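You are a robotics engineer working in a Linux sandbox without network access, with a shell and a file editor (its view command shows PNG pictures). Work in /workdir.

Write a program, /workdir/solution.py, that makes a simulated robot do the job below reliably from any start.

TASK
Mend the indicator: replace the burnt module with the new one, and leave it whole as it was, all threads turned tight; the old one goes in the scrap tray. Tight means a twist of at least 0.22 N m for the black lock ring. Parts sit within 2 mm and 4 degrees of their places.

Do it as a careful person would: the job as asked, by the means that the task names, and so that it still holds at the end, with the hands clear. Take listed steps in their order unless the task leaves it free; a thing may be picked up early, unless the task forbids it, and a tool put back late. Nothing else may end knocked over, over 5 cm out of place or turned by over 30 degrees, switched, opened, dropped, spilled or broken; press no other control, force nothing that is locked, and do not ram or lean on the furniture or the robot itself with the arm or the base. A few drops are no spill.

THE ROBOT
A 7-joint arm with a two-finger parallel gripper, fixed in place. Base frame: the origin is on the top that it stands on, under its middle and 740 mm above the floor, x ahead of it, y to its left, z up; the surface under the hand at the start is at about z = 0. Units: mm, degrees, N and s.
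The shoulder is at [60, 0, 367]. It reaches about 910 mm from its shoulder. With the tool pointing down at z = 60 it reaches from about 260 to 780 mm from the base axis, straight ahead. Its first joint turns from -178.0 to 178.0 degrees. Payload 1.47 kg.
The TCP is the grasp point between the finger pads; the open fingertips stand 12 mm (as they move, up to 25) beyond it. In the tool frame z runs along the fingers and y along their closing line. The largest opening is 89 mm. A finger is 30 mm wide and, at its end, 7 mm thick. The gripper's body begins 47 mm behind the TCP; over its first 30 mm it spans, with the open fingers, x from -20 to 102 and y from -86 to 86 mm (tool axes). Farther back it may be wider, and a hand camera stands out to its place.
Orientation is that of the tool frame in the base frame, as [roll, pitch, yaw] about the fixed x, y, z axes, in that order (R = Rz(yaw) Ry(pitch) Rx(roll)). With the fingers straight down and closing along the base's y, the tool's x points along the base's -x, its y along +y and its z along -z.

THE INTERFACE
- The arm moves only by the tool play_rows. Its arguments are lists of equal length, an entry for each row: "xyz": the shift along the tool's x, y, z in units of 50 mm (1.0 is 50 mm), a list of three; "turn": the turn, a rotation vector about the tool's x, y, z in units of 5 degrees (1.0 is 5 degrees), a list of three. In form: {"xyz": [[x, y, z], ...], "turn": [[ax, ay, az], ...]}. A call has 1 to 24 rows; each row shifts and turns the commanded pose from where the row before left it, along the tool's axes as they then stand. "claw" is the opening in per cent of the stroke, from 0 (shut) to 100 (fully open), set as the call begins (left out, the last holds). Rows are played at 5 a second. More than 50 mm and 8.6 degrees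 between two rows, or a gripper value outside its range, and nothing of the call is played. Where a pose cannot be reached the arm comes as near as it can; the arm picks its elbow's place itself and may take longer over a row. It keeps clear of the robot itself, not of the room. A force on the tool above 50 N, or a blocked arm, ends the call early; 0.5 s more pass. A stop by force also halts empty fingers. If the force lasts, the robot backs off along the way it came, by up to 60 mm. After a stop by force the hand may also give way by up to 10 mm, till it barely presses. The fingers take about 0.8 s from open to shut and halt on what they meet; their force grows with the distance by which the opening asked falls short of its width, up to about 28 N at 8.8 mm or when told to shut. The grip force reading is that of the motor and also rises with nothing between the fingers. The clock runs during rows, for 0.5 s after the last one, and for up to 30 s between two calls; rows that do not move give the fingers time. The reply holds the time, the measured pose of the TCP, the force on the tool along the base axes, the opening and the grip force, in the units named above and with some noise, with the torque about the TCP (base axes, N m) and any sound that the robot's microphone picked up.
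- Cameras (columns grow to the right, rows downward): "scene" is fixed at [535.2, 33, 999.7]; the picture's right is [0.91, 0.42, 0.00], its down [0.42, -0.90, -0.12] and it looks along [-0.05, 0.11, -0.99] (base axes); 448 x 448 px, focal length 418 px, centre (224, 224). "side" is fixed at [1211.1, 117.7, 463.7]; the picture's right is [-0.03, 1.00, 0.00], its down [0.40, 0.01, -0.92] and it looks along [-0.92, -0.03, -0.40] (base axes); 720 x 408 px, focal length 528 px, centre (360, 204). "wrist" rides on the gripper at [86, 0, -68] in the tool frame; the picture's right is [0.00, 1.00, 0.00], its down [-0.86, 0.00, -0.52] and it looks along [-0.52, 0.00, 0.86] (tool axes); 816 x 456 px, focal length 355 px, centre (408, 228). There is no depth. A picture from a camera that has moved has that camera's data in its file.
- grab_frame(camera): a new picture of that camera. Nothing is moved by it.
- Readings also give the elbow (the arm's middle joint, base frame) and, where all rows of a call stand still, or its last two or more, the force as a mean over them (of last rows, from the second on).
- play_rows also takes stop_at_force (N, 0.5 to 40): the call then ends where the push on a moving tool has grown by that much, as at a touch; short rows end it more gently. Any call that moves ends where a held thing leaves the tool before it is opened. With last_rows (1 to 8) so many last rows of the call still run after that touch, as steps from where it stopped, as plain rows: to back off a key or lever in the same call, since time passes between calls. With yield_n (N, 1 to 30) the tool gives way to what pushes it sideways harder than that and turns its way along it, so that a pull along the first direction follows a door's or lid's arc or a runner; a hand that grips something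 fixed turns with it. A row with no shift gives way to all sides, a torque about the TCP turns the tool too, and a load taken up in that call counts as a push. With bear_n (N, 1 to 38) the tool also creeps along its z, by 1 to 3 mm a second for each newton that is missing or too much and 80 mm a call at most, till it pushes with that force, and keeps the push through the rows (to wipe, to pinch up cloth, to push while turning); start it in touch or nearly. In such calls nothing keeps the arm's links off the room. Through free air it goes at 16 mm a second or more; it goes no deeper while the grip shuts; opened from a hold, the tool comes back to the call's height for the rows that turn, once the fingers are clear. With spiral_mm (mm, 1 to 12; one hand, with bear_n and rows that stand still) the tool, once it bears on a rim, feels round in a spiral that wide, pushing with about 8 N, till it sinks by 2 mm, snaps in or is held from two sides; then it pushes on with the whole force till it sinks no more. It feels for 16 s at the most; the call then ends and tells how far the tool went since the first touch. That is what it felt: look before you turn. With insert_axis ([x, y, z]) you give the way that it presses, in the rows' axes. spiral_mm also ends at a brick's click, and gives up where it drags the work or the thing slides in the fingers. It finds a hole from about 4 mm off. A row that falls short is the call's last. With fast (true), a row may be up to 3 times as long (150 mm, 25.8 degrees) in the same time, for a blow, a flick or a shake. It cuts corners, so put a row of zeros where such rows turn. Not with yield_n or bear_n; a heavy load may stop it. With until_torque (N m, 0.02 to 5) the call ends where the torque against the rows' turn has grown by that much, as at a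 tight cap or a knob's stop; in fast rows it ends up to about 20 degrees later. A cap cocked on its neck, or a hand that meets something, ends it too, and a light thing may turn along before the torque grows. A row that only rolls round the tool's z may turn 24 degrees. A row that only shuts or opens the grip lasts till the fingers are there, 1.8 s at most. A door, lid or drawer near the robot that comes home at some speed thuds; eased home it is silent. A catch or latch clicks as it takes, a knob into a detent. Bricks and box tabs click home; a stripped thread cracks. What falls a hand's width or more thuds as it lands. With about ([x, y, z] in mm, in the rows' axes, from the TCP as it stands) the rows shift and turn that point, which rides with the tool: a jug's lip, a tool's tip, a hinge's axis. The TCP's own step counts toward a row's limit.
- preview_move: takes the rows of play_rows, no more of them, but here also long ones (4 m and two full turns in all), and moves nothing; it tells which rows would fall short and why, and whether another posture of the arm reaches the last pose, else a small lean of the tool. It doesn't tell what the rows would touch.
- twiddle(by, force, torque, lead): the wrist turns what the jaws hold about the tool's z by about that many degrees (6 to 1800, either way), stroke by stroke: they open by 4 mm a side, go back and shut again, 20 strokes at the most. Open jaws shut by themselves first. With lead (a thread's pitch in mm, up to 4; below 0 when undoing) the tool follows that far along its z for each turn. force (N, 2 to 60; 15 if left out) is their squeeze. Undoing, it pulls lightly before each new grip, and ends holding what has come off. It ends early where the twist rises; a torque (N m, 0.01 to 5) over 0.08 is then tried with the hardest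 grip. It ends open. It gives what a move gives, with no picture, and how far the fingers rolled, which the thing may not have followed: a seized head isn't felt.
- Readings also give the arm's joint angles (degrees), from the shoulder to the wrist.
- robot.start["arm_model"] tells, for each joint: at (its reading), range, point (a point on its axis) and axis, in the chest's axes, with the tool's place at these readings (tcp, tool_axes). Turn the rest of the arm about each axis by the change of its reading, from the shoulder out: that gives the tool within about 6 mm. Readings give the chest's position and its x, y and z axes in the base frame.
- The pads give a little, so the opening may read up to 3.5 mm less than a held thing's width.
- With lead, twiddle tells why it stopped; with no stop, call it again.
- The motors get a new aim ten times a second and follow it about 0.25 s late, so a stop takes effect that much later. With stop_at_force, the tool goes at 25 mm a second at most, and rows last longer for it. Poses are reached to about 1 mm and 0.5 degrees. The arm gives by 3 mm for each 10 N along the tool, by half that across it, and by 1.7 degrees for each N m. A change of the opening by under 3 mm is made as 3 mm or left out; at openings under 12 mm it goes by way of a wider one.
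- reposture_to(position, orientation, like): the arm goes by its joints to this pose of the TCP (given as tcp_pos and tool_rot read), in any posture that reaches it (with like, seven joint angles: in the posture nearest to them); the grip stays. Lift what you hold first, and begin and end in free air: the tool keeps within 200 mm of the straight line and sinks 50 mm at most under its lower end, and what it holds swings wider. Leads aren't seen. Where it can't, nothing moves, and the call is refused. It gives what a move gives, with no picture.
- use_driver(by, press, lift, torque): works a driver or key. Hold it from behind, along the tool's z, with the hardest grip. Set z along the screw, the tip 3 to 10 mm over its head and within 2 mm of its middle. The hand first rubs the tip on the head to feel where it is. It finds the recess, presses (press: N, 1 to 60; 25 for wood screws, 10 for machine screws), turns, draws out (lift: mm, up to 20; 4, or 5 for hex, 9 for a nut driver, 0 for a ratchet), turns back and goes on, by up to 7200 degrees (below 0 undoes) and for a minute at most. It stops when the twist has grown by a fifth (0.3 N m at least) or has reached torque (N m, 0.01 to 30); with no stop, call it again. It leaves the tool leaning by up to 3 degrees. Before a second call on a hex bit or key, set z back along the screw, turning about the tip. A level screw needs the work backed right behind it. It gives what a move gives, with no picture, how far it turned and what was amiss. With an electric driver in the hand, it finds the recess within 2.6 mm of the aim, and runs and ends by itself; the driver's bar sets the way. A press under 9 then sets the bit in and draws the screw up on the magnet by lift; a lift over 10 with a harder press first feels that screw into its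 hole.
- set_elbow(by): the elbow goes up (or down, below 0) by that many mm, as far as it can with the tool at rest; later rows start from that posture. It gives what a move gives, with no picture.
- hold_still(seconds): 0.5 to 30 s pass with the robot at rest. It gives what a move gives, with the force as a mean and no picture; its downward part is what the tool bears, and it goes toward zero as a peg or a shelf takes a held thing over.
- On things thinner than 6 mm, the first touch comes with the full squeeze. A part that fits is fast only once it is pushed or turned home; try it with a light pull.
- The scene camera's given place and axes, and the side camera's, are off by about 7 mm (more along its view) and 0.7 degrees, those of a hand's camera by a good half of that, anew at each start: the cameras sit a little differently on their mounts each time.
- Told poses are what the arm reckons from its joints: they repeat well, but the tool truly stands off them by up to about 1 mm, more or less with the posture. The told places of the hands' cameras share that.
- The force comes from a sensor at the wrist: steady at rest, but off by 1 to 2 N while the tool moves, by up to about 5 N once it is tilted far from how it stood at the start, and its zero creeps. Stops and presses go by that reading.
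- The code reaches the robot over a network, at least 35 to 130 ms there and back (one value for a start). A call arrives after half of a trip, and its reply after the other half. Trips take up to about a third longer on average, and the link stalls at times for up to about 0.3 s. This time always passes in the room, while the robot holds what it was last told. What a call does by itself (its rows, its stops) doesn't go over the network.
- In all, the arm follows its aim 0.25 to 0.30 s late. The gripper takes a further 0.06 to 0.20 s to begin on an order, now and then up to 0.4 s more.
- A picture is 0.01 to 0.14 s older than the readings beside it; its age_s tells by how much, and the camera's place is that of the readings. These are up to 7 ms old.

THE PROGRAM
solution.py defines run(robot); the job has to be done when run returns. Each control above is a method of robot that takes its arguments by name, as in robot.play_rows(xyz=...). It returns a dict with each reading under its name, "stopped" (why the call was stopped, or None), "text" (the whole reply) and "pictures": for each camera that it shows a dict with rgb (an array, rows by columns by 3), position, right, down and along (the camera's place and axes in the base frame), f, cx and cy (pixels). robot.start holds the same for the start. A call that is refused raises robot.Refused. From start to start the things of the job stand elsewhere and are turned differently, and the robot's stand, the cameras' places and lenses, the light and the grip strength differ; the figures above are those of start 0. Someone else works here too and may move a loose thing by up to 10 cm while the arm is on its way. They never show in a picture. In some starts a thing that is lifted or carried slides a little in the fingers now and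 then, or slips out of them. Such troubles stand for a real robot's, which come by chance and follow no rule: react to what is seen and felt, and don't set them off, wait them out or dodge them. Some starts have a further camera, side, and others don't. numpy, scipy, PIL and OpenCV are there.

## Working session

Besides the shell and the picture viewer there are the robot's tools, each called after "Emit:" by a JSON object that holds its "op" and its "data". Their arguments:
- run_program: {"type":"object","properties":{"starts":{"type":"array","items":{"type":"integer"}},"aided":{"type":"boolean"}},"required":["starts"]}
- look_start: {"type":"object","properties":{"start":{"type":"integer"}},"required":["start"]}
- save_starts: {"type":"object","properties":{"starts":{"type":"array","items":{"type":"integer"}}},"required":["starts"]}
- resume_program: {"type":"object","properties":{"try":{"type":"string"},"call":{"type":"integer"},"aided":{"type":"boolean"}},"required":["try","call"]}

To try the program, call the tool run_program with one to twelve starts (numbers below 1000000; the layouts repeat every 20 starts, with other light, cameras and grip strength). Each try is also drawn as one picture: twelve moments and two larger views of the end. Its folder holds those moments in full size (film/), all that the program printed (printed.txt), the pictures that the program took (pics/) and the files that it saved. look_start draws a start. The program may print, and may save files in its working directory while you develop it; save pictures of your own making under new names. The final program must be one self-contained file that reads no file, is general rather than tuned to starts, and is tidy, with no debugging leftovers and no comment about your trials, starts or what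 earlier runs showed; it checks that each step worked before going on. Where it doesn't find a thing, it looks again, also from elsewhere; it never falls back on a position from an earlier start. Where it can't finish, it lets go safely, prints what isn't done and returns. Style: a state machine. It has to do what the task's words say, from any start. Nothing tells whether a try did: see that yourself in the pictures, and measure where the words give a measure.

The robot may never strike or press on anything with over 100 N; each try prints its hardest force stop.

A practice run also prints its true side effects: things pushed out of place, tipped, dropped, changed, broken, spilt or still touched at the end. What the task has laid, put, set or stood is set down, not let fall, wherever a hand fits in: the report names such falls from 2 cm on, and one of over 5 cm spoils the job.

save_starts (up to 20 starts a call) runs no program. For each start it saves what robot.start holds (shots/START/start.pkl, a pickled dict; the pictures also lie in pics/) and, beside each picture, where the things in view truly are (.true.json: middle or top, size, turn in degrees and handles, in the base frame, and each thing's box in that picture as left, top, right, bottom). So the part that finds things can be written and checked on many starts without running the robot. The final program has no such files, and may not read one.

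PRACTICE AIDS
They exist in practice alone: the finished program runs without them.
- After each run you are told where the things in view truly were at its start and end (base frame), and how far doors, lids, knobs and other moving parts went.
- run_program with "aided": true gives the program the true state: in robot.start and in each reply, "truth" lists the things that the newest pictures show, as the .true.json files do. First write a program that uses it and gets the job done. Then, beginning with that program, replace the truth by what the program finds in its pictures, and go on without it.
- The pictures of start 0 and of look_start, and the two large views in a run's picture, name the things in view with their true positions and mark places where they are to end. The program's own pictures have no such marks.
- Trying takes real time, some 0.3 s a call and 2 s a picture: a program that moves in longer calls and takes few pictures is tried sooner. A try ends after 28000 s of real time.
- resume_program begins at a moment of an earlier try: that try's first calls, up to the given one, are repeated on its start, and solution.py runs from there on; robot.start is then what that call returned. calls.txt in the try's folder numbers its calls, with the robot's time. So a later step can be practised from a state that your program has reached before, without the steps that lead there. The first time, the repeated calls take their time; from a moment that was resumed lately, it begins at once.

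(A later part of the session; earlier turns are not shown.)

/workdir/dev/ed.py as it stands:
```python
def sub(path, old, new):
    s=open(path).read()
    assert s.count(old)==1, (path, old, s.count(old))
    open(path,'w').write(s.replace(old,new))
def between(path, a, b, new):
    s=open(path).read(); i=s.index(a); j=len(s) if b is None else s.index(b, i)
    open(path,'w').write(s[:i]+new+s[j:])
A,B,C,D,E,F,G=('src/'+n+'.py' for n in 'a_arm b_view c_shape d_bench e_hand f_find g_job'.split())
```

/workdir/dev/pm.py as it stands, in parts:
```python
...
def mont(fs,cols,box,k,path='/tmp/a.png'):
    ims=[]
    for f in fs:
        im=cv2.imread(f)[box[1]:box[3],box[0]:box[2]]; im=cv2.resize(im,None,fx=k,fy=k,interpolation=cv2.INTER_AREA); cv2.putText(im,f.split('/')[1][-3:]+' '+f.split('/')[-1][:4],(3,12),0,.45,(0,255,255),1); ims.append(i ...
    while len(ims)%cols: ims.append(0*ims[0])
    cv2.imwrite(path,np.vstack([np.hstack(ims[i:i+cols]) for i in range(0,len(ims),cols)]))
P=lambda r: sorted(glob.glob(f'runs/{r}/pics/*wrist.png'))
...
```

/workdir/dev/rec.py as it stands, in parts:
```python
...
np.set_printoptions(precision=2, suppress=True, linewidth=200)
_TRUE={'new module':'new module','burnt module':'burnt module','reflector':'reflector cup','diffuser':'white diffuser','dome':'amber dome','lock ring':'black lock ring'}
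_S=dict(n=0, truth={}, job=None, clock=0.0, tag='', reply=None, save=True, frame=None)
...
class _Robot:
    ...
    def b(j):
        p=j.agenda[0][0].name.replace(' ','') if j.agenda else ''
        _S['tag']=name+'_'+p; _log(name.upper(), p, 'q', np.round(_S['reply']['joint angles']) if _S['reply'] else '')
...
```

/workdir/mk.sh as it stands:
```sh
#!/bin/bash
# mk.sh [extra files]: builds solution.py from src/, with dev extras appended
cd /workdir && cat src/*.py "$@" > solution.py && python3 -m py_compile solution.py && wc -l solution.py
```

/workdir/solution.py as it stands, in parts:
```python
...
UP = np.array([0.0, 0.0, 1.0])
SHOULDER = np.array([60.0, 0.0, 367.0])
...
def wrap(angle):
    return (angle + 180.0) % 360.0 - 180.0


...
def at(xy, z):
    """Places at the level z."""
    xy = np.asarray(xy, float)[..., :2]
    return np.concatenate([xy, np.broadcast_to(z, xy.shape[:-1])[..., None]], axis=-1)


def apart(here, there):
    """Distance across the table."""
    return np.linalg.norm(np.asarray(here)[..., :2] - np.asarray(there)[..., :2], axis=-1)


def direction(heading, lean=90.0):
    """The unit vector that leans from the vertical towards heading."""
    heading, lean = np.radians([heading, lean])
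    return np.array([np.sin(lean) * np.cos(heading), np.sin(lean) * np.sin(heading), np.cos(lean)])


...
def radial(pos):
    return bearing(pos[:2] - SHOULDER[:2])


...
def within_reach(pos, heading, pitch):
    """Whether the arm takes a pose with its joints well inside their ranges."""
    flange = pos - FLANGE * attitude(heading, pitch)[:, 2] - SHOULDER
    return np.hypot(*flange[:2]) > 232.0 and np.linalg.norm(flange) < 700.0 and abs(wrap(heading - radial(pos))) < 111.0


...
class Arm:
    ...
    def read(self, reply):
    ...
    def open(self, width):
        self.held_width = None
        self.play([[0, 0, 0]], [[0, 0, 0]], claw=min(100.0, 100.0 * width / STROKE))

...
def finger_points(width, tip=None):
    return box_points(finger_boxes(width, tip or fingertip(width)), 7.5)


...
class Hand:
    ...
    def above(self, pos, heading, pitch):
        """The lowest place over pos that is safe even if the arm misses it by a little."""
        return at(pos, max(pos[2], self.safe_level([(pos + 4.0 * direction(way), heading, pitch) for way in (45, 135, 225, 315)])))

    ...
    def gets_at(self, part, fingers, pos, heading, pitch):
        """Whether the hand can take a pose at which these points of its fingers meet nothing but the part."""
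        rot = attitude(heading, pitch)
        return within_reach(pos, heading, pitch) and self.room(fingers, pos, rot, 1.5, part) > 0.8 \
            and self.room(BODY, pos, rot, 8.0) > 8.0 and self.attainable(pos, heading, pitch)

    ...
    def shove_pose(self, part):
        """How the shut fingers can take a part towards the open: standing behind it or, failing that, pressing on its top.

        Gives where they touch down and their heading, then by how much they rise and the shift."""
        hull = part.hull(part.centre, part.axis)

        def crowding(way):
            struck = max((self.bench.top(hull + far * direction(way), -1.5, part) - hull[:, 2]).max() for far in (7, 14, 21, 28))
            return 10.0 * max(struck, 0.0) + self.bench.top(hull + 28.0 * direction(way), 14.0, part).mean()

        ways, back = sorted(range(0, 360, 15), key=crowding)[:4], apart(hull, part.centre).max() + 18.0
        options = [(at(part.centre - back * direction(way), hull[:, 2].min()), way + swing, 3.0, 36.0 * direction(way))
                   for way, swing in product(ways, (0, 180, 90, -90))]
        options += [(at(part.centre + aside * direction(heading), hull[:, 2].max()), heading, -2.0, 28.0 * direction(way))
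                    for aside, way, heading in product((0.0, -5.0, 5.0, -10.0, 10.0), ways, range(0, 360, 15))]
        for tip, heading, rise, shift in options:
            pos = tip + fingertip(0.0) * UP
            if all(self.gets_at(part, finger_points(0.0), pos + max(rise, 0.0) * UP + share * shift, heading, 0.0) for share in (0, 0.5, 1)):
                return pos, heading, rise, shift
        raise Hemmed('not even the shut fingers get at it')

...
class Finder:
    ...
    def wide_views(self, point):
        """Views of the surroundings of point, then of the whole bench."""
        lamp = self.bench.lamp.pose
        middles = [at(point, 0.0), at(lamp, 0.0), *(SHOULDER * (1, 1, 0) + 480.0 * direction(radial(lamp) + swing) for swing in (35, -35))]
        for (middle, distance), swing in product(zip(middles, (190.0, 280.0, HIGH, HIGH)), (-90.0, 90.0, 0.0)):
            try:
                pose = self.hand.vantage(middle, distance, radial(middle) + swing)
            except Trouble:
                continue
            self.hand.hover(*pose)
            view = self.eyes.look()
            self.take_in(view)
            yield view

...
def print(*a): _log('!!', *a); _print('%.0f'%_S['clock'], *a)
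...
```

```bash
cd /workdir && ./mk.sh && for s in 208 210; do echo == $s; sed -n '/DROP/,$p' runs/045_start$s/log.txt | grep "DROP\|study\|drag\|feel 0.0\|grip" | sed 's/np.float64//g; s/array//g; s/new module//; s/raw .* tilt \([0-9.]*\) ->/tilt \1/; s/tray .*//' | cut -c1-150 | head -28; done
```

```text
1630 solution.py
== 208
 352.5 DROP gap from [531.59  32.71  22.3 ] -> ([532.0, 33.0, 7.0], 'tilt', 0, 'yaw', 148.0)
 364.1   study  like 0.67/0.67 n4 tilt 0.6 [531.68  33.06   6.99] #31 T ([532.0, 33.0, 7.0], 'tilt', 0, 'yaw', 148.0)
 364.1   drag [531.71  33.08   7.  ] (([531.71,  33.08,  39.6 ]), 60, -2.0, ([ 7.25, 27.05,  0.  ])) 
 378.2   feel 0.0 True [535.2  44.3  38. ] p -0.2 [-0.6, 0.6, 2.7] 
 391.4   study  like 0.01/0.68 n4 tilt 1.1 [531.68  33.15   6.91] #33 T ([532.0, 33.0, 7.0], 'tilt', 0, 'yaw', 148.0)
 391.4   grip  (([526.66,  35.61,  36.96]), (-25.97804386195881), -10, (36.2)) 
 424.4 DROP corner from [541.81  -1.02  18.5 ] -> ([541.0, -2.0, 11.0], 'tilt', 0, 'yaw', 166.0)
 444.6   study  like 0.86/0.86 n4 tilt 2.0 [540.22  -1.27  10.74] #36 T ([541.0, -2.0, 11.0], 'tilt', 0, 'yaw', 166.0)
 444.6   drag [540.42  -1.23  11.  ] (([550.42,  -1.23,  43.6 ]), 0, -2.0, ([28.,  0.,  0.])) 
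 457.3   feel 0.0 False [578.6  -1.2  42.1] p -0.2 [-1.2, -0.1, 4.0] 
 475.3   study  like 0.85/0.85 n4 tilt 0.0 [568.52  -1.61  11.22] #38 T ([569.0, -2.0, 11.0], 'tilt', 0, 'yaw', 166.0)
 475.3   grip  (([568.53,  -1.62,  35.6 ]), (44.81700234691468), 0, (36.2)) 
 502.9 DROP gap from [531.54  27.75  28.6 ] -> ([535.0, 40.0, 11.0], 'tilt', 90, 'yaw', -166.0)
 514.5   study  like 0.04/0.64 n45 tilt 116.5 [534.01  36.14  13.77] #41 T ([535.0, 40.0, 11.0], 'tilt', 90, 'yaw', -166.0)
 524.9   study  like 0.26/0.64 n45 tilt 90.8 [534.4   39.94  11.14] #43 T ([535.0, 40.0, 11.0], 'tilt', 90, 'yaw', -166.0)
 535.9   study  like 0.39/0.63 n45 tilt 91.0 [534.49  39.84  11.08] #45 T ([535.0, 40.0, 11.0], 'tilt', 90, 'yaw', -166.0)
 546.0   study  like 0.61/0.61 n45 tilt 90.7 [534.38  39.93  11.11] #47 T ([535.0, 40.0, 11.0], 'tilt', 90, 'yaw', -166.0)
 613.9   study  like 0.42/0.62 n45 tilt 90.9 [534.55  40.01  11.34] #57 T ([535.0, 40.0, 11.0], 'tilt', 90, 'yaw', -166.0)
 624.2   study  like 0.60/0.62 n45 tilt 80.8 [534.16  42.18  11.62] #59 T ([535.0, 40.0, 11.0], 'tilt', 90, 'yaw', -166.0)
 675.0   drag [534.4   39.94  11.14] (([534.4 ,  39.94,  47.94]), 0, -2.0, ([ 0., 28.,  0.])) 
 696.6   feel 0.0 False [533.9  67.7  43.2] p -0.0 [0.2, 0.5, -0.2] 
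 709.6   study  like 0.03/0.93 n57 tilt 180.0 [532.4   58.34   6.14] #65 T ([533.0, 58.0, 7.0], 'tilt', 180, 'yaw', -143.0)
 709.6   drag [532.4   58.34   6.14] (([532.4 ,  58.34,  38.74]), 0, -2.0, ([ 7.25, 27.05,  0.  ])) 
 731.7   feel 0.0 True [533.3  58.5  38.2] p -0.1 [-0.8, 1.3, 3.0] 
 744.7   study  like 0.91/0.92 n57 tilt 177.5 [532.34  58.52   6.6 ] #67 T None
 744.7   drag [532.34  58.52   6.6 ] (([532.34,  58.52,  39.69]), 0, -2.0, ([ 7.25, 27.05,  0.  ])) 
 767.5   feel 0.0 True [534.   64.1  38.2] p -0.1 [0.0, 1.9, 2.9] 
 780.3   study  like 0.47/0.91 n57 tilt 178.9 [531.92  58.35   5.79] #69 T ([533.0, 58.0, 7.0], 'tilt', 180, 'yaw', -143.0)
== 210
 342.9 DROP gap from [586.09 -16.91  22.4 ] -> ([585.0, -16.0, 7.0], 'tilt', 0, 'yaw', 165.0)
 354.2   study  like 0.77/0.77 n4 tilt 0.0 [585.52 -16.81   6.78] #31 T ([585.0, -16.0, 7.0], 'tilt', 0, 'yaw', 165.0)
 354.2   drag [585.52 -16.81   7.  ] (([577.98, -44.92,  25.6 ]), 75, 3.0, ([ 9.32, 34.77,  0.  ])) 
 370.4   feel 0.0 False [587.3  -9.5  27.5] p -0.0 [0.5, 0.0, -0.2] 
 384.3   study  like 0.74/0.74 n4 tilt 0.0 [594.66  15.2    6.77] #33 T ([594.0, 16.0, 7.0], 'tilt', 0, 'yaw', 159.0)
 384.3   grip  (([594.01,  15.36,  36.09]), (-13.371053622987048), -10, (36.2)) 
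 411.0 DROP corner from [607.86 -67.78  18.52] -> ([607.0, -67.0, 11.0], 'tilt', 0, 'yaw', 160.0)
 429.7   study  like 0.86/0.86 n4 tilt 1.1 [606.93 -67.38  10.88] #36 T ([607.0, -67.0, 11.0], 'tilt', 0, 'yaw', 160.0)
 429.7   drag [607.02 -67.34  11.  ] (([608.32, -62.51,  43.6 ]), 75, -2.0, ([24.25, 14.  ,  0.  ])) 
 443.8   feel 0.0 False [632.9 -49.7  42.4] p 0.1 [-1.1, -1.0, 4.1] 
 463.4   study  like 0.79/0.79 n4 tilt 0.0 [630.52 -53.45  11.17] #38 T ([630.0, -53.0, 11.0], 'tilt', 0, 'yaw', 160.0)
 463.4   grip  (([630.52, -53.45,  35.6 ]), (-5.351702773429109), 0, (36.2)) 
 491.8 DROP gap from [586.34 -22.78  21.18] -> ([584.0, -23.0, 7.0], 'tilt', 0, 'yaw', 173.0)
 503.3   study  like 0.79/0.79 n4 tilt 0.0 [584.56 -23.27   7.  ] #41 T ([584.0, -23.0, 7.0], 'tilt', 0, 'yaw', 173.0)
 503.3   drag [584.56 -23.28   7.  ] (([584.56, -23.28,  39.6 ]), 60, -2.0, ([-14.  , -24.25,   0.  ])) 
 518.3   feel 0.0 False [568.6 -50.1  36.8] p -0.2 [-1.4, -1.9, 5.0] 
 536.1   study  like 0.00/0.75 n4 tilt 0.0 [585.12 -23.1    6.58] #43 T ([585.0, -23.0, 7.0], 'tilt', 0, 'yaw', 172.0)
 536.1   grip  (([584.5 , -22.9 ,  36.09]), (-17.518368362533604), -10, (36.2)) 
 564.0 DROP nook from [462.89  -4.29  22.47] -> ([462.0, -3.0, 19.0], 'tilt', 0, 'yaw', -169.0)
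 575.4   study  like 0.80/0.80 n4 tilt 0.6 [462.01  -2.85  18.6 ] #46 T ([462.0, -3.0, 19.0], 'tilt', 0, 'yaw', -169.0)
 575.4   drag [462.01  -2.85  18.6 ] (([457.01,  -2.85,  51.31]), 0, -2.0, ([ -0., -28.,   0.])) 
 586.9   feel 0.0 False [458.5 -31.4  51.3] p 0.2 [-1.4, -0.1, 7.1] 
 598.2   study  like 0.00/0.85 n57 tilt 91.9 [465.93 -40.18  10.69] #48 T ([466.0, -40.0, 11.0], 'tilt', 90, 'yaw', -179.0)
 598.2   grip  (([465.92, -43.58,  35.99]), (89.90890135843127), 10, (36.2)) 
 631.9 DROP gap from [586.02 -23.8   21.51] -> ([587.0, -23.0, 12.0], 'tilt', 42, 'yaw', 84.0)
 643.2   study  like 0.36/0.72 n45 tilt 41.6 [587.69 -23.51  12.1 ] #51 T ([587.0, -23.0, 12.0], 'tilt', 42, 'yaw', 84.0)
 643.2   drag [587.69 -23.51  12.1 ] (([587.69, -23.51,  50.3 ]), 0, -2.0, ([-19.8, -19.8,   0. ])) 
 658.2   feel 0.0 False [568.2 -43.1  46.1] p -0.0 [0.7, 0.4, -0.5] 
```

```bash
cd /workdir && ./mk.sh && awk '{ if (length($0)>136) print FILENAME": "FNR": "length($0) }' src/*.py; python3 -m pyflakes solution.py 2>&1 | head; grep -c "_log\|_HOOKS" solution.py; rm -rf old/src9; cp -r src old/src9
```

```text
1630 solution.py
src/e_hand.py: 65: 139
src/e_hand.py: 168: 141
src/f_find.py: 87: 139
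python3.13: No module named pyflakes
0
```

Emit:
{"op": "run_program", "data": {"starts": [312,313,314,315,316,317,318,319,320,321,322,323]}}

```text
start 312: the program ran to its end; ended at 865 s after 518 calls; force stops 0; side effects: none; picture: runs/046_start312/film.png
truly, at the start (base frame, mm): new module middle [471.0, 158.0, 11.0], turned -61.0 degrees; amber dome middle [516.0, -120.0, 65.0], turned -45.0 degrees; black lock ring middle [516.0, -120.0, 43.0], turned -45.0 degrees; scrap top [735.0, -212.0, 4.0], turned -45.0 degrees; scrap tray middle [735.0, -212.0, 10.0], turned -45.0 degrees; spares tray middle [471.0, 158.0, 10.0], turned -61.0 degrees; leaflet middle [789.0, 0.0, 133.0], turned -37.0 degrees
truly, at the end (base frame, mm): new module middle [516.0, -120.0, 51.0], turned -51.0 degrees; amber dome middle [516.0, -121.0, 65.0], turned -66.0 degrees; black lock ring middle [516.0, -120.0, 43.0], turned -72.0 degrees; burnt module middle [721.0, -197.0, 11.0], turned -78.0 degrees; scrap top [735.0, -212.0, 4.0], turned -45.0 degrees; leaflet middle [789.0, 0.0, 133.0], turned -37.0 degrees; scrap tray middle [735.0, -212.0, 10.0], turned -45.0 degrees; spares tray middle [471.0, 158.0, 10.0], turned -61.0 degrees
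seat: it slipped out of the fingers
the dome has to be taken again
the dome has to be taken again
the indicator is mended

start 313: the program ran to its end; ended at 798 s after 500 calls; force stops 0; side effects: none; picture: runs/046_start313/film.png
truly, at the start (base frame, mm): new module middle [669.0, -339.0, 11.0], turned 178.0 degrees; amber dome middle [500.0, -230.0, 65.0], turned 180.0 degrees; black lock ring middle [500.0, -230.0, 43.0], turned 180.0 degrees; scrap top [280.0, -320.0, 4.0], turned 180.0 degrees; scrap tray middle [280.0, -320.0, 10.0], turned 180.0 degrees
truly, at the end (base frame, mm): new module middle [499.0, -230.0, 51.0], turned 139.0 degrees; amber dome middle [500.0, -230.0, 65.0], turned -175.0 degrees; black lock ring middle [500.0, -230.0, 43.0], turned 151.0 degrees; burnt module middle [283.0, -334.0, 11.0], turned -174.0 degrees; scrap top [280.0, -320.0, 4.0], turned 180.0 degrees; spares tray middle [669.0, -339.0, 10.0], turned 178.0 degrees; scrap tray middle [280.0, -320.0, 10.0], turned 180.0 degrees; leaflet middle [551.0, -551.0, 133.0], turned -175.0 degrees
scrap: it slipped out of the fingers
the new module has to be taken again
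the indicator is mended

start 314: the program ran to its end; ended at 738 s after 449 calls; force stops 0; side effects: none; picture: runs/046_start314/film.png
truly, at the start (base frame, mm): new module middle [643.0, -61.0, 11.0], turned -158.0 degrees; amber dome middle [450.0, -80.0, 65.0], turned 180.0 degrees; black lock ring middle [450.0, -80.0, 43.0], turned 180.0 degrees; scrap top [230.0, -170.0, 4.0], turned 180.0 degrees; scrap tray middle [230.0, -170.0, 10.0], turned 180.0 degrees; leaflet middle [558.0, -364.0, 133.0], turned -172.0 degrees
truly, at the end (base frame, mm): new module middle [451.0, -80.0, 51.0], turned -163.0 degrees; amber dome middle [450.0, -81.0, 65.0], turned -180.0 degrees; black lock ring middle [450.0, -80.0, 43.0], turned 153.0 degrees; burnt module middle [227.0, -170.0, 11.0], turned 146.0 degrees; scrap top [230.0, -170.0, 4.0], turned 180.0 degrees; spares tray middle [643.0, -61.0, 10.0], turned -158.0 degrees; leaflet middle [558.0, -364.0, 133.0], turned -172.0 degrees; scrap tray middle [230.0, -170.0, 10.0], turned 180.0 degrees
the indicator is mended

start 315: the program ran to its end; ended at 653 s after 413 calls; force stops 0; side effects: none; picture: runs/046_start315/film.png
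truly, at the start (base frame, mm): new module middle [232.0, 411.0, 11.0], turned -2.0 degrees; amber dome middle [450.0, 280.0, 65.0], turned 0.0 degrees; black lock ring middle [450.0, 280.0, 43.0], turned 0.0 degrees; scrap top [670.0, 370.0, 4.0], turned 0.0 degrees
truly, at the end (base frame, mm): new module middle [450.0, 281.0, 51.0], turned -34.0 degrees; amber dome middle [450.0, 280.0, 65.0], turned -1.0 degrees; black lock ring middle [450.0, 280.0, 43.0], turned -24.0 degrees; burnt module middle [670.0, 373.0, 11.0], turned -3.0 degrees; scrap top [670.0, 370.0, 4.0], turned 0.0 degrees; scrap tray middle [670.0, 370.0, 10.0], turned 0.0 degrees; spares tray middle [232.0, 411.0, 10.0], turned -2.0 degrees; leaflet middle [499.0, 606.0, 133.0], turned -4.0 degrees
the indicator is mended

start 316: the program ran to its end; ended at 673 s after 453 calls; force stops 0; side effects: none; picture: runs/046_start316/film.png
truly, at the start (base frame, mm): new module middle [758.0, -45.0, 11.0], turned -162.0 degrees; amber dome middle [550.0, 20.0, 65.0], turned -180.0 degrees; black lock ring middle [550.0, 20.0, 43.0], turned -180.0 degrees; scrap top [330.0, -70.0, 4.0], turned -180.0 degrees; scrap tray middle [330.0, -70.0, 10.0], turned -180.0 degrees; leaflet middle [484.0, -268.0, 133.0], turned -176.0 degrees
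truly, at the end (base frame, mm): new module middle [550.0, 20.0, 51.0], turned -156.0 degrees; amber dome middle [551.0, 20.0, 65.0], turned 180.0 degrees; black lock ring middle [550.0, 20.0, 43.0], turned 156.0 degrees; burnt module middle [331.0, -70.0, 11.0], turned -167.0 degrees; scrap top [330.0, -70.0, 4.0], turned 180.0 degrees; spares tray middle [758.0, -45.0, 10.0], turned -162.0 degrees; leaflet middle [484.0, -268.0, 133.0], turned -176.0 degrees; scrap tray middle [330.0, -70.0, 10.0], turned 180.0 degrees
the new module has to be taken again
the indicator is mended

start 317: the program ran to its end; ended at 682 s after 436 calls; force stops 0; side effects: none; picture: runs/046_start317/film.png
truly, at the start (base frame, mm): new module middle [547.0, -83.0, 11.0], turned -178.0 degrees; amber dome middle [400.0, 20.0, 65.0], turned -180.0 degrees; black lock ring middle [400.0, 20.0, 43.0], turned -180.0 degrees; scrap top [180.0, -70.0, 4.0], turned -180.0 degrees
truly, at the end (base frame, mm): new module middle [400.0, 19.0, 51.0], turned 165.0 degrees; amber dome middle [400.0, 20.0, 65.0], turned 175.0 degrees; black lock ring middle [400.0, 20.0, 43.0], turned 155.0 degrees; burnt module middle [199.0, -72.0, 11.0], turned 170.0 degrees; scrap top [180.0, -70.0, 4.0], turned 180.0 degrees; spares tray middle [547.0, -83.0, 10.0], turned -178.0 degrees; leaflet middle [333.0, -274.0, 133.0], turned -177.0 degrees; scrap tray middle [180.0, -70.0, 10.0], turned 180.0 degrees
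the indicator is mended

start 318: the program ran to its end; ended at 649 s after 420 calls; force stops 0; side effects: none; picture: runs/046_start318/film.png
truly, at the start (base frame, mm): new module middle [712.0, -27.0, 11.0], turned -152.0 degrees; amber dome middle [500.0, 70.0, 65.0], turned 180.0 degrees; black lock ring middle [500.0, 70.0, 43.0], turned 180.0 degrees; scrap top [280.0, -20.0, 4.0], turned 180.0 degrees; scrap tray middle [280.0, -20.0, 10.0], turned 180.0 degrees; leaflet middle [511.0, -275.0, 133.0], turned -178.0 degrees
truly, at the end (base frame, mm): new module middle [500.0, 69.0, 51.0], turned -141.0 degrees; amber dome middle [501.0, 70.0, 65.0], turned -180.0 degrees; black lock ring middle [500.0, 70.0, 43.0], turned 157.0 degrees; burnt module middle [301.0, -21.0, 11.0], turned 166.0 degrees; scrap top [280.0, -20.0, 4.0], turned 180.0 degrees; spares tray middle [712.0, -27.0, 10.0], turned -152.0 degrees; scrap tray middle [280.0, -20.0, 10.0], turned 180.0 degrees; leaflet middle [511.0, -275.0, 133.0], turned -178.0 degrees
the indicator is mended

start 319: the program ran to its end; ended at 798 s after 492 calls; force stops 0; side effects: none; picture: runs/046_start319/film.png
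truly, at the start (base frame, mm): new module middle [503.0, -206.0, 11.0], turned -172.0 degrees; amber dome middle [350.0, -80.0, 65.0], turned 180.0 degrees; black lock ring middle [350.0, -80.0, 43.0], turned 180.0 degrees; scrap top [130.0, -170.0, 4.0], turned 180.0 degrees; spares tray middle [503.0, -206.0, 10.0], turned -172.0 degrees; leaflet middle [238.0, -423.0, 133.0], turned -177.0 degrees
truly, at the end (base frame, mm): new module middle [350.0, -80.0, 51.0], turned -163.0 degrees; amber dome middle [350.0, -80.0, 65.0], turned 176.0 degrees; black lock ring middle [350.0, -80.0, 43.0], turned 154.0 degrees; burnt module middle [150.0, -170.0, 11.0], turned -175.0 degrees; scrap top [130.0, -170.0, 4.0], turned 180.0 degrees; spares tray middle [503.0, -206.0, 10.0], turned -172.0 degrees; scrap tray middle [130.0, -170.0, 10.0], turned 180.0 degrees; leaflet middle [238.0, -423.0, 133.0], turned -177.0 degrees
the indicator is mended

start 320: the program ran to its end; ended at 664 s after 425 calls; force stops 0; side effects: none; picture: runs/046_start320/film.png
truly, at the start (base frame, mm): new module middle [682.0, 67.0, 11.0], turned -154.0 degrees; amber dome middle [450.0, 70.0, 65.0], turned -180.0 degrees; black lock ring middle [450.0, 70.0, 43.0], turned -180.0 degrees; scrap top [230.0, -20.0, 4.0], turned -180.0 degrees
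truly, at the end (base frame, mm): new module middle [450.0, 70.0, 51.0], turned -150.0 degrees; amber dome middle [449.0, 70.0, 65.0], turned 179.0 degrees; black lock ring middle [450.0, 70.0, 43.0], turned 148.0 degrees; burnt module middle [255.0, -20.0, 11.0], turned 162.0 degrees; scrap top [230.0, -20.0, 4.0], turned -180.0 degrees; spares tray middle [682.0, 67.0, 10.0], turned -154.0 degrees; scrap tray middle [230.0, -20.0, 10.0], turned -180.0 degrees; leaflet middle [405.0, -257.0, 133.0], turned 172.0 degrees
the indicator is mended

start 321: the program ran to its end; ended at 673 s after 411 calls; force stops 0; side effects: none; picture: runs/046_start321/film.png
truly, at the start (base frame, mm): new module middle [191.0, -401.0, 11.0], turned 5.0 degrees; amber dome middle [400.0, -370.0, 65.0], turned 0.0 degrees; black lock ring middle [400.0, -370.0, 43.0], turned 0.0 degrees; scrap top [620.0, -280.0, 4.0], turned 0.0 degrees; leaflet middle [402.0, -104.0, 133.0], turned 1.0 degrees; scrap tray middle [620.0, -280.0, 10.0], turned 0.0 degrees
truly, at the end (base frame, mm): new module middle [400.0, -369.0, 51.0], turned 30.0 degrees; amber dome middle [400.0, -369.0, 65.0], turned 0.0 degrees; black lock ring middle [400.0, -370.0, 43.0], turned -24.0 degrees; burnt module middle [622.0, -281.0, 11.0], turned 21.0 degrees; scrap top [620.0, -280.0, 4.0], turned 0.0 degrees; leaflet middle [402.0, -104.0, 133.0], turned 1.0 degrees; spares tray middle [191.0, -401.0, 10.0], turned 5.0 degrees; scrap tray middle [620.0, -280.0, 10.0], turned 0.0 degrees
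the indicator is mended

start 322: the program ran to its end; ended at 652 s after 421 calls; force stops 0; side effects: none; picture: runs/046_start322/film.png
truly, at the start (base frame, mm): new module middle [678.0, -21.0, 11.0], turned -158.0 degrees; amber dome middle [450.0, -30.0, 65.0], turned 180.0 degrees; black lock ring middle [450.0, -30.0, 43.0], turned 180.0 degrees; scrap top [230.0, -120.0, 4.0], turned 180.0 degrees; leaflet middle [327.0, -358.0, 133.0], turned -175.0 degrees; spares tray middle [678.0, -21.0, 10.0], turned -158.0 degrees; scrap tray middle [230.0, -120.0, 10.0], turned 180.0 degrees
truly, at the end (base frame, mm): new module middle [450.0, -31.0, 51.0], turned -160.0 degrees; amber dome middle [450.0, -30.0, 65.0], turned 179.0 degrees; black lock ring middle [450.0, -30.0, 43.0], turned 157.0 degrees; burnt module middle [230.0, -121.0, 11.0], turned -180.0 degrees; scrap top [230.0, -120.0, 4.0], turned 180.0 degrees; spares tray middle [678.0, -21.0, 10.0], turned -158.0 degrees; scrap tray middle [230.0, -120.0, 10.0], turned 180.0 degrees; leaflet middle [327.0, -358.0, 133.0], turned -175.0 degrees
the indicator is mended

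start 323: the program ran to its end; ended at 642 s after 409 calls; force stops 0; side effects: none; picture: runs/046_start323/film.png
truly, at the start (base frame, mm): new module middle [732.0, 13.0, 11.0], turned -179.0 degrees; amber dome middle [550.0, 70.0, 65.0], turned 180.0 degrees; black lock ring middle [550.0, 70.0, 43.0], turned 180.0 degrees; scrap top [330.0, -20.0, 4.0], turned 180.0 degrees; leaflet middle [441.0, -255.0, 133.0], turned -175.0 degrees; scrap tray middle [330.0, -20.0, 10.0], turned 180.0 degrees; spares tray middle [732.0, 13.0, 10.0], turned -179.0 degrees
truly, at the end (base frame, mm): new module middle [549.0, 70.0, 51.0], turned -157.0 degrees; amber dome middle [550.0, 70.0, 65.0], turned 180.0 degrees; black lock ring middle [550.0, 70.0, 43.0], turned 154.0 degrees; burnt module middle [330.0, -19.0, 11.0], turned 167.0 degrees; scrap top [330.0, -20.0, 4.0], turned 180.0 degrees; spares tray middle [732.0, 13.0, 10.0], turned -179.0 degrees; scrap tray middle [330.0, -20.0, 10.0], turned 180.0 degrees; leaflet middle [441.0, -255.0, 133.0], turned -175.0 degrees
the indicator is mended
```

View /workdir/runs/046_start312/film.png

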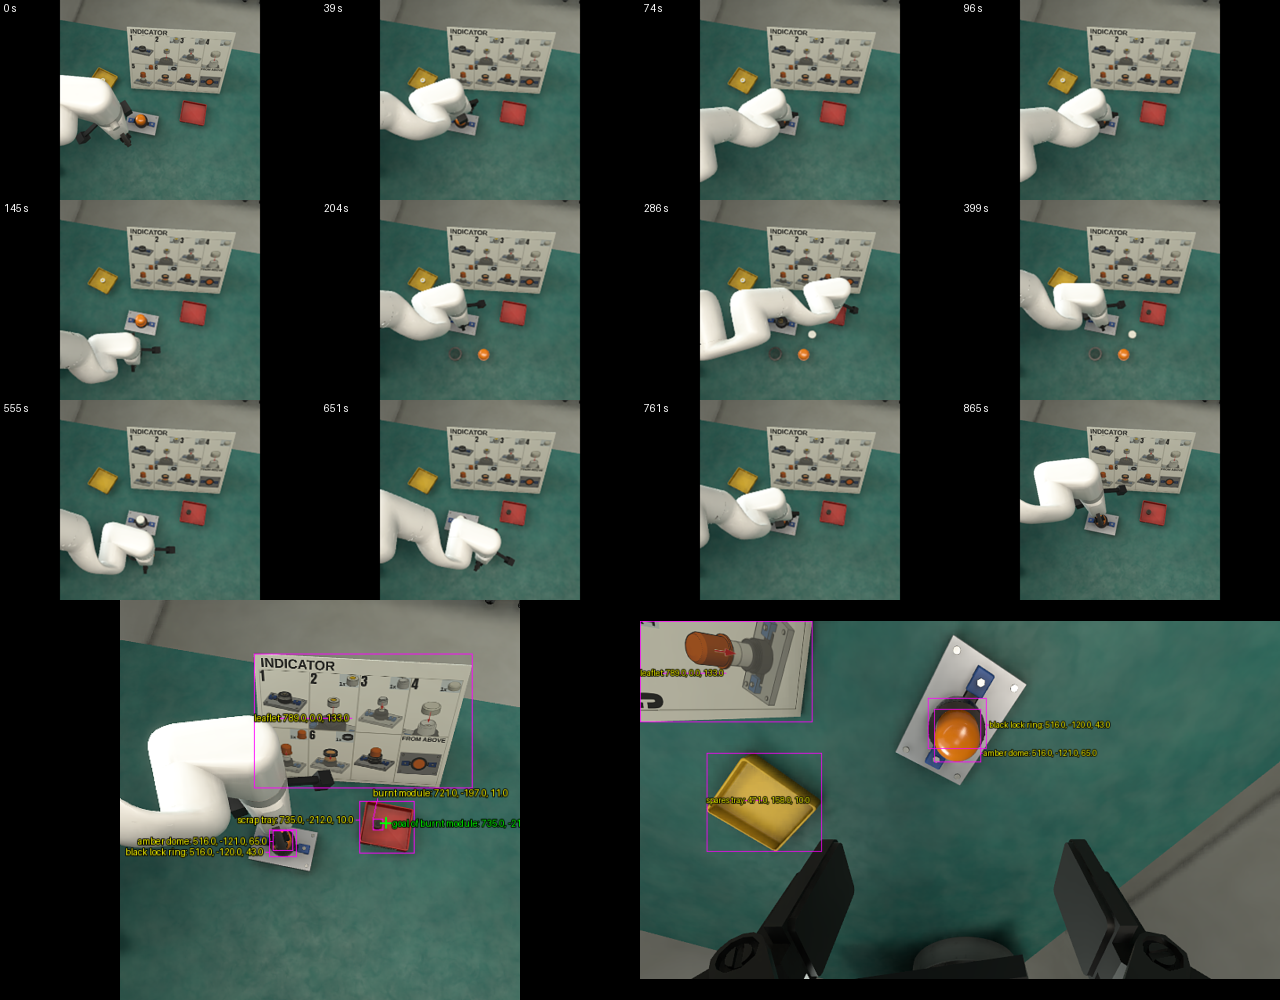

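```bash
cd /workdir && cat dev/pm.py; ls runs/046_start316/pics | grep png | tr '\n' ' '; head -c 600 runs/046_start316/calls.txt; grep -n "grab_frame" runs/046_start316/calls.txt | sed -n '26,40p' | cut -c1-100
```

```text
import cv2,glob,numpy as np,sys
def mont(fs,cols,box,k,path='/tmp/a.png'):
    ims=[]
    for f in fs:
        im=cv2.imread(f)[box[1]:box[3],box[0]:box[2]]; im=cv2.resize(im,None,fx=k,fy=k,interpolation=cv2.INTER_AREA); cv2.putText(im,f.split('/')[1][-3:]+' '+f.split('/')[-1][:4],(3,12),0,.45,(0,255,255),1); ims.append(im)
    while len(ims)%cols: ims.append(0*ims[0])
    cv2.imwrite(path,np.vstack([np.hstack(ims[i:i+cols]) for i in range(0,len(ims),cols)]))
P=lambda r: sorted(glob.glob(f'runs/{r}/pics/*wrist.png'))
if __name__=='__main__':
    a=P('038_start310'); b=P('038_start307'); print(len(a),len(b))
    mont(a[-3:-1]+b[30:46],6,(258,60,558,360),.62)
000_scene.png 000_side.png 000_wrist.png 003_wrist.png 009_wrist.png 013_wrist.png 016_wrist.png 020_wrist.png 024_wrist.png 027_wrist.png 031_wrist.png 034_wrist.png 090_wrist.png 099_wrist.png 106_wrist.png 116_wrist.png 125_wrist.png 132_wrist.png 141_wrist.png 147_wrist.png 154_wrist.png 165_wrist.png 172_wrist.png 179_wrist.png 189_wrist.png 195_wrist.png 198_wrist.png 205_wrist.png 211_wrist.png 215_wrist.png 218_wrist.png 230_wrist.png 234_wrist.png 243_wrist.png 246_wrist.png 259_wrist.png 263_wrist.png 273_wrist.png 276_wrist.png 281_wrist.png 284_wrist.png 295_wrist.png 299_wrist.png 314_wrist.png 317_wrist.png 321_wrist.png 325_wrist.png 331_wrist.png 335_wrist.png 352_wrist.png 355_wrist.png 360_wrist.png 364_wrist.png 373_wrist.png 377_wrist.png 393_wrist.png 396_wrist.png 401_wrist.png 405_wrist.png 414_wrist.png 418_wrist.png 433_wrist.png 436_wrist.png 489_wrist.png 492_wrist.png 495_wrist.png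 498_wrist.png 1 0.8 s play_rows
2 1.8 s hold_still
3 1.9 s grab_frame
4 3.3 s play_rows
5 6.8 s reposture_to
6 10.4 s play_rows
7 11.4 s hold_still
8 11.4 s grab_frame
9 14.0 s play_rows
10 15.1 s hold_still
11 15.2 s grab_frame
12 18.0 s play_rows
13 19.0 s hold_still
14 19.1 s grab_frame
15 21.6 s play_rows
16 22.7 s hold_still
17 22.7 s grab_frame
18 26.6 s play_rows
19 27.6 s hold_still
20 27.7 s grab_frame
21 30.3 s play_rows
22 31.4 s hold_still
23 31.4 s grab_frame
24 34.2 s play_rows
25 35.3 s hold_still
26 35.3 s grab_frame
27 37.9 s play_rows
28 39.0 s hold_still
29 39.0 s grab_frame
30 40.5 s pla180:180 280.3 s grab_frame
183:183 284.4 s grab_frame
186:186 288.3 s grab_frame
197:197 301.2 s grab_frame
201:201 305.9 s grab_frame
209:209 319.5 s grab_frame
212:212 323.4 s grab_frame
224:224 337.6 s grab_frame
228:228 342.1 s grab_frame
237:237 354.8 s grab_frame
240:240 358.8 s grab_frame
245:245 363.9 s grab_frame
248:248 367.1 s grab_frame
258:258 379.3 s grab_frame
262:262 385.4 s grab_frame
```

```bash
cd /workdir && python3 - <<'E'
import sys; sys.path.insert(0,'dev')
from pm import *
a=P('046_start316'); b=P('046_start313')
mont(a[28:40]+b[30:48],6,(308,110,508,310),1.0,'pics/retake.png')
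E
```

```text
(no output)
```

View /workdir/pics/retake.png

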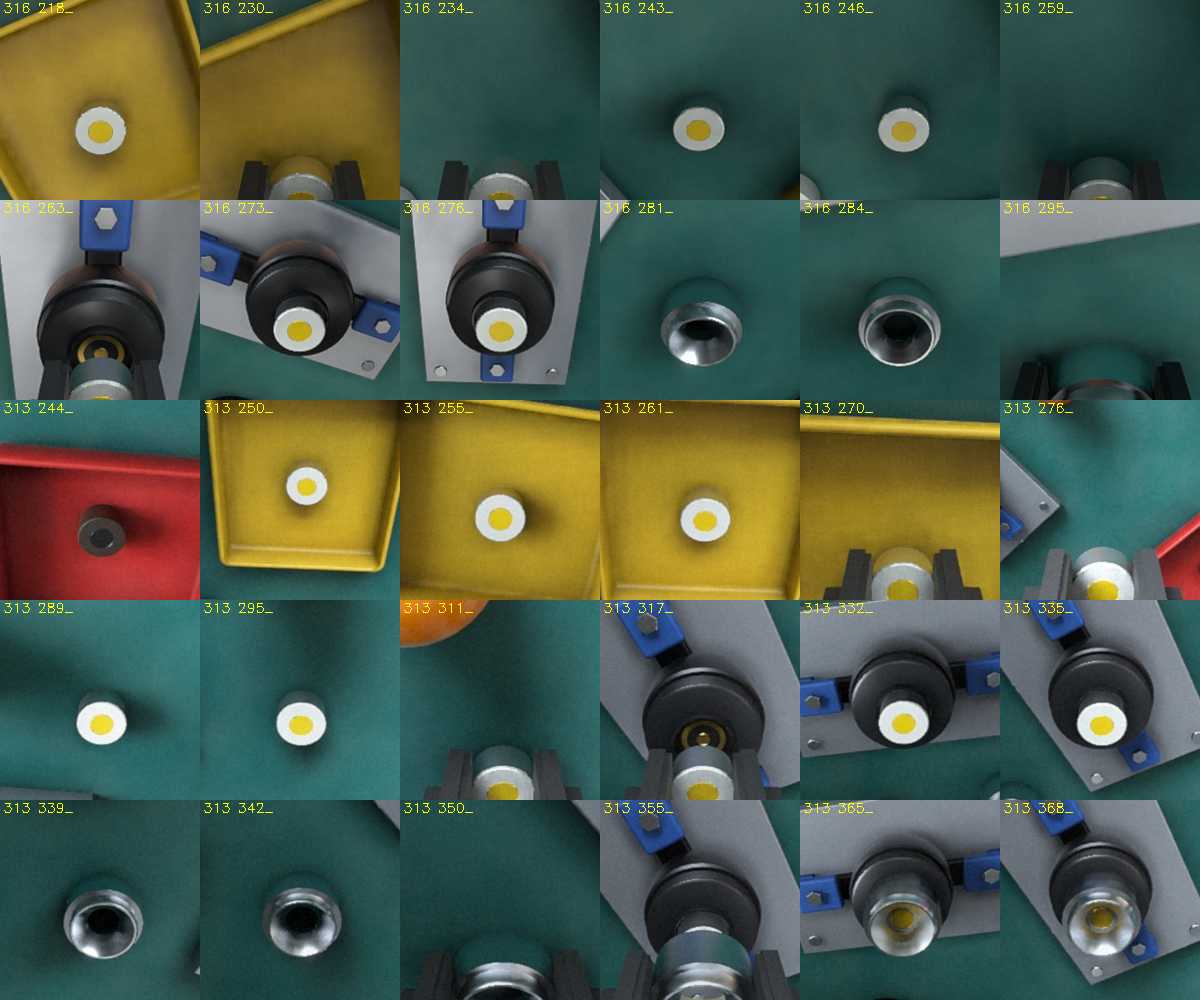

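```bash
cd /workdir && python3 - <<'E'
exec(open('dev/ed.py').read())
sub(E,"""        return all(apart(pos, place) > 15.0 or abs(wrap(heading - way)) + abs(pitch - slant) > 12.0 for place, way, slant in self.barred) \\
            and within_reach(self.above(pos, heading, pitch), heading, pitch)
""","""        fresh = all(apart(pos, place) > 15.0 or abs(wrap(heading - way)) + abs(pitch - slant) > 12.0
                    for place, way, slant in self.barred)
        return fresh and within_reach(self.above(pos, heading, pitch), heading, pitch)
""")
sub(E,"""            if all(self.gets_at(part, finger_points(0.0), pos + max(rise, 0.0) * UP + share * shift, heading, 0.0) for share in (0, 0.5, 1)):
""","""            path = pos + max(rise, 0.0) * UP + np.outer((0.0, 0.5, 1.0), shift)
            if all(self.gets_at(part, finger_points(0.0), place, heading, 0.0) for place in path):
""")
sub(F,"""        middles = [at(point, 0.0), at(lamp, 0.0), *(SHOULDER * (1, 1, 0) + 480.0 * direction(radial(lamp) + swing) for swing in (35, -35))]
""","""        sides = [SHOULDER + 480.0 * direction(radial(lamp) + swing) for swing in (35.0, -35.0)]
        middles = [at(place, 0.0) for place in (point, lamp, *sides)]
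""")
E
./mk.sh && python3 - <<'E'
import ast,collections,re
src=open('/workdir/solution.py').read(); t=ast.parse(src)
used=collections.Counter(); defs=[]
for n in ast.walk(t):
    if isinstance(n,ast.Name): (used.update([n.id]) if isinstance(n.ctx,ast.Load) else defs.append((n.id,n.lineno)))
    if isinstance(n,ast.Attribute): (used.update([n.attr]) if isinstance(n.ctx,ast.Load) else defs.append((n.attr,n.lineno)))
    if isinstance(n,(ast.FunctionDef,ast.ClassDef)): defs.append((n.name,n.lineno))
    if isinstance(n,ast.alias): defs.append((n.asname or n.name,n.lineno))
print('unused',[(d,l) for d,l in defs if not used[d] and d not in ('_','__init__')])
for f in ast.walk(t):
    if isinstance(f,ast.FunctionDef):
        loads={n.id for n in ast.walk(f) if isinstance(n,ast.Name) and isinstance(n.ctx,ast.Load)}
        st={n.id for n in ast.walk(f) if isinstance(n,ast.Name) and isinstance(n.ctx,ast.Store)}|{a.arg for a in f.args.args}
        if st-loads-{'_','self'}: print(f.name,st-loads-{'_','self'})
print('max line',max(map(len,src.splitlines())), 'file io/truth:',re.findall(r'truth|pickle|imwrite|(?<![.\w])open\((?!self)',src))
print([l for l in src.splitlines() if '#' in l])
E
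(timeout 300 python3 dev/t_reach.py 0 | grep -v "^("); rm -rf old/src10; cp -r src old/src10
```

```text
1633 solution.py
unused []
lines {'eye'}
place {'view'}
max line 135 file io/truth: []
['# ---------------------------------------------------------------- geometry', '# ---------------------------------------------------------------- the arm', '# ---------------------------------------------------------------- pictures', '# ---------------------------------------------------------------- the parts', '# ---------------------------------------------------------------- the bench', '# ---------------------------------------------------------------- the hand', '# ---------------------------------------------------------------- finding things', '# ---------------------------------------------------------------- the job', '    # ------------------------------------------------------------ states', '    # ------------------------------------------------------------ their moves', '    # ------------------------------------------------------------ setbacks']
not even the shut fingers get at it 0 burnt module down [188.  59.  11.] 0 203
drag [-28.  -0.   0.] 2 new module up [-185.  -19.   11.] 0 575
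drag [ -7. -27.   0.] 8 new module down [-82.  23.   7.] 0 474
drag [-0. 28.  0.] 12 new module up [-197.  226.    7.] 45 509
drag [14. 24.  0.] 16 new module lie [-215.   27.   15.] 177 705
89.01247572898865
```

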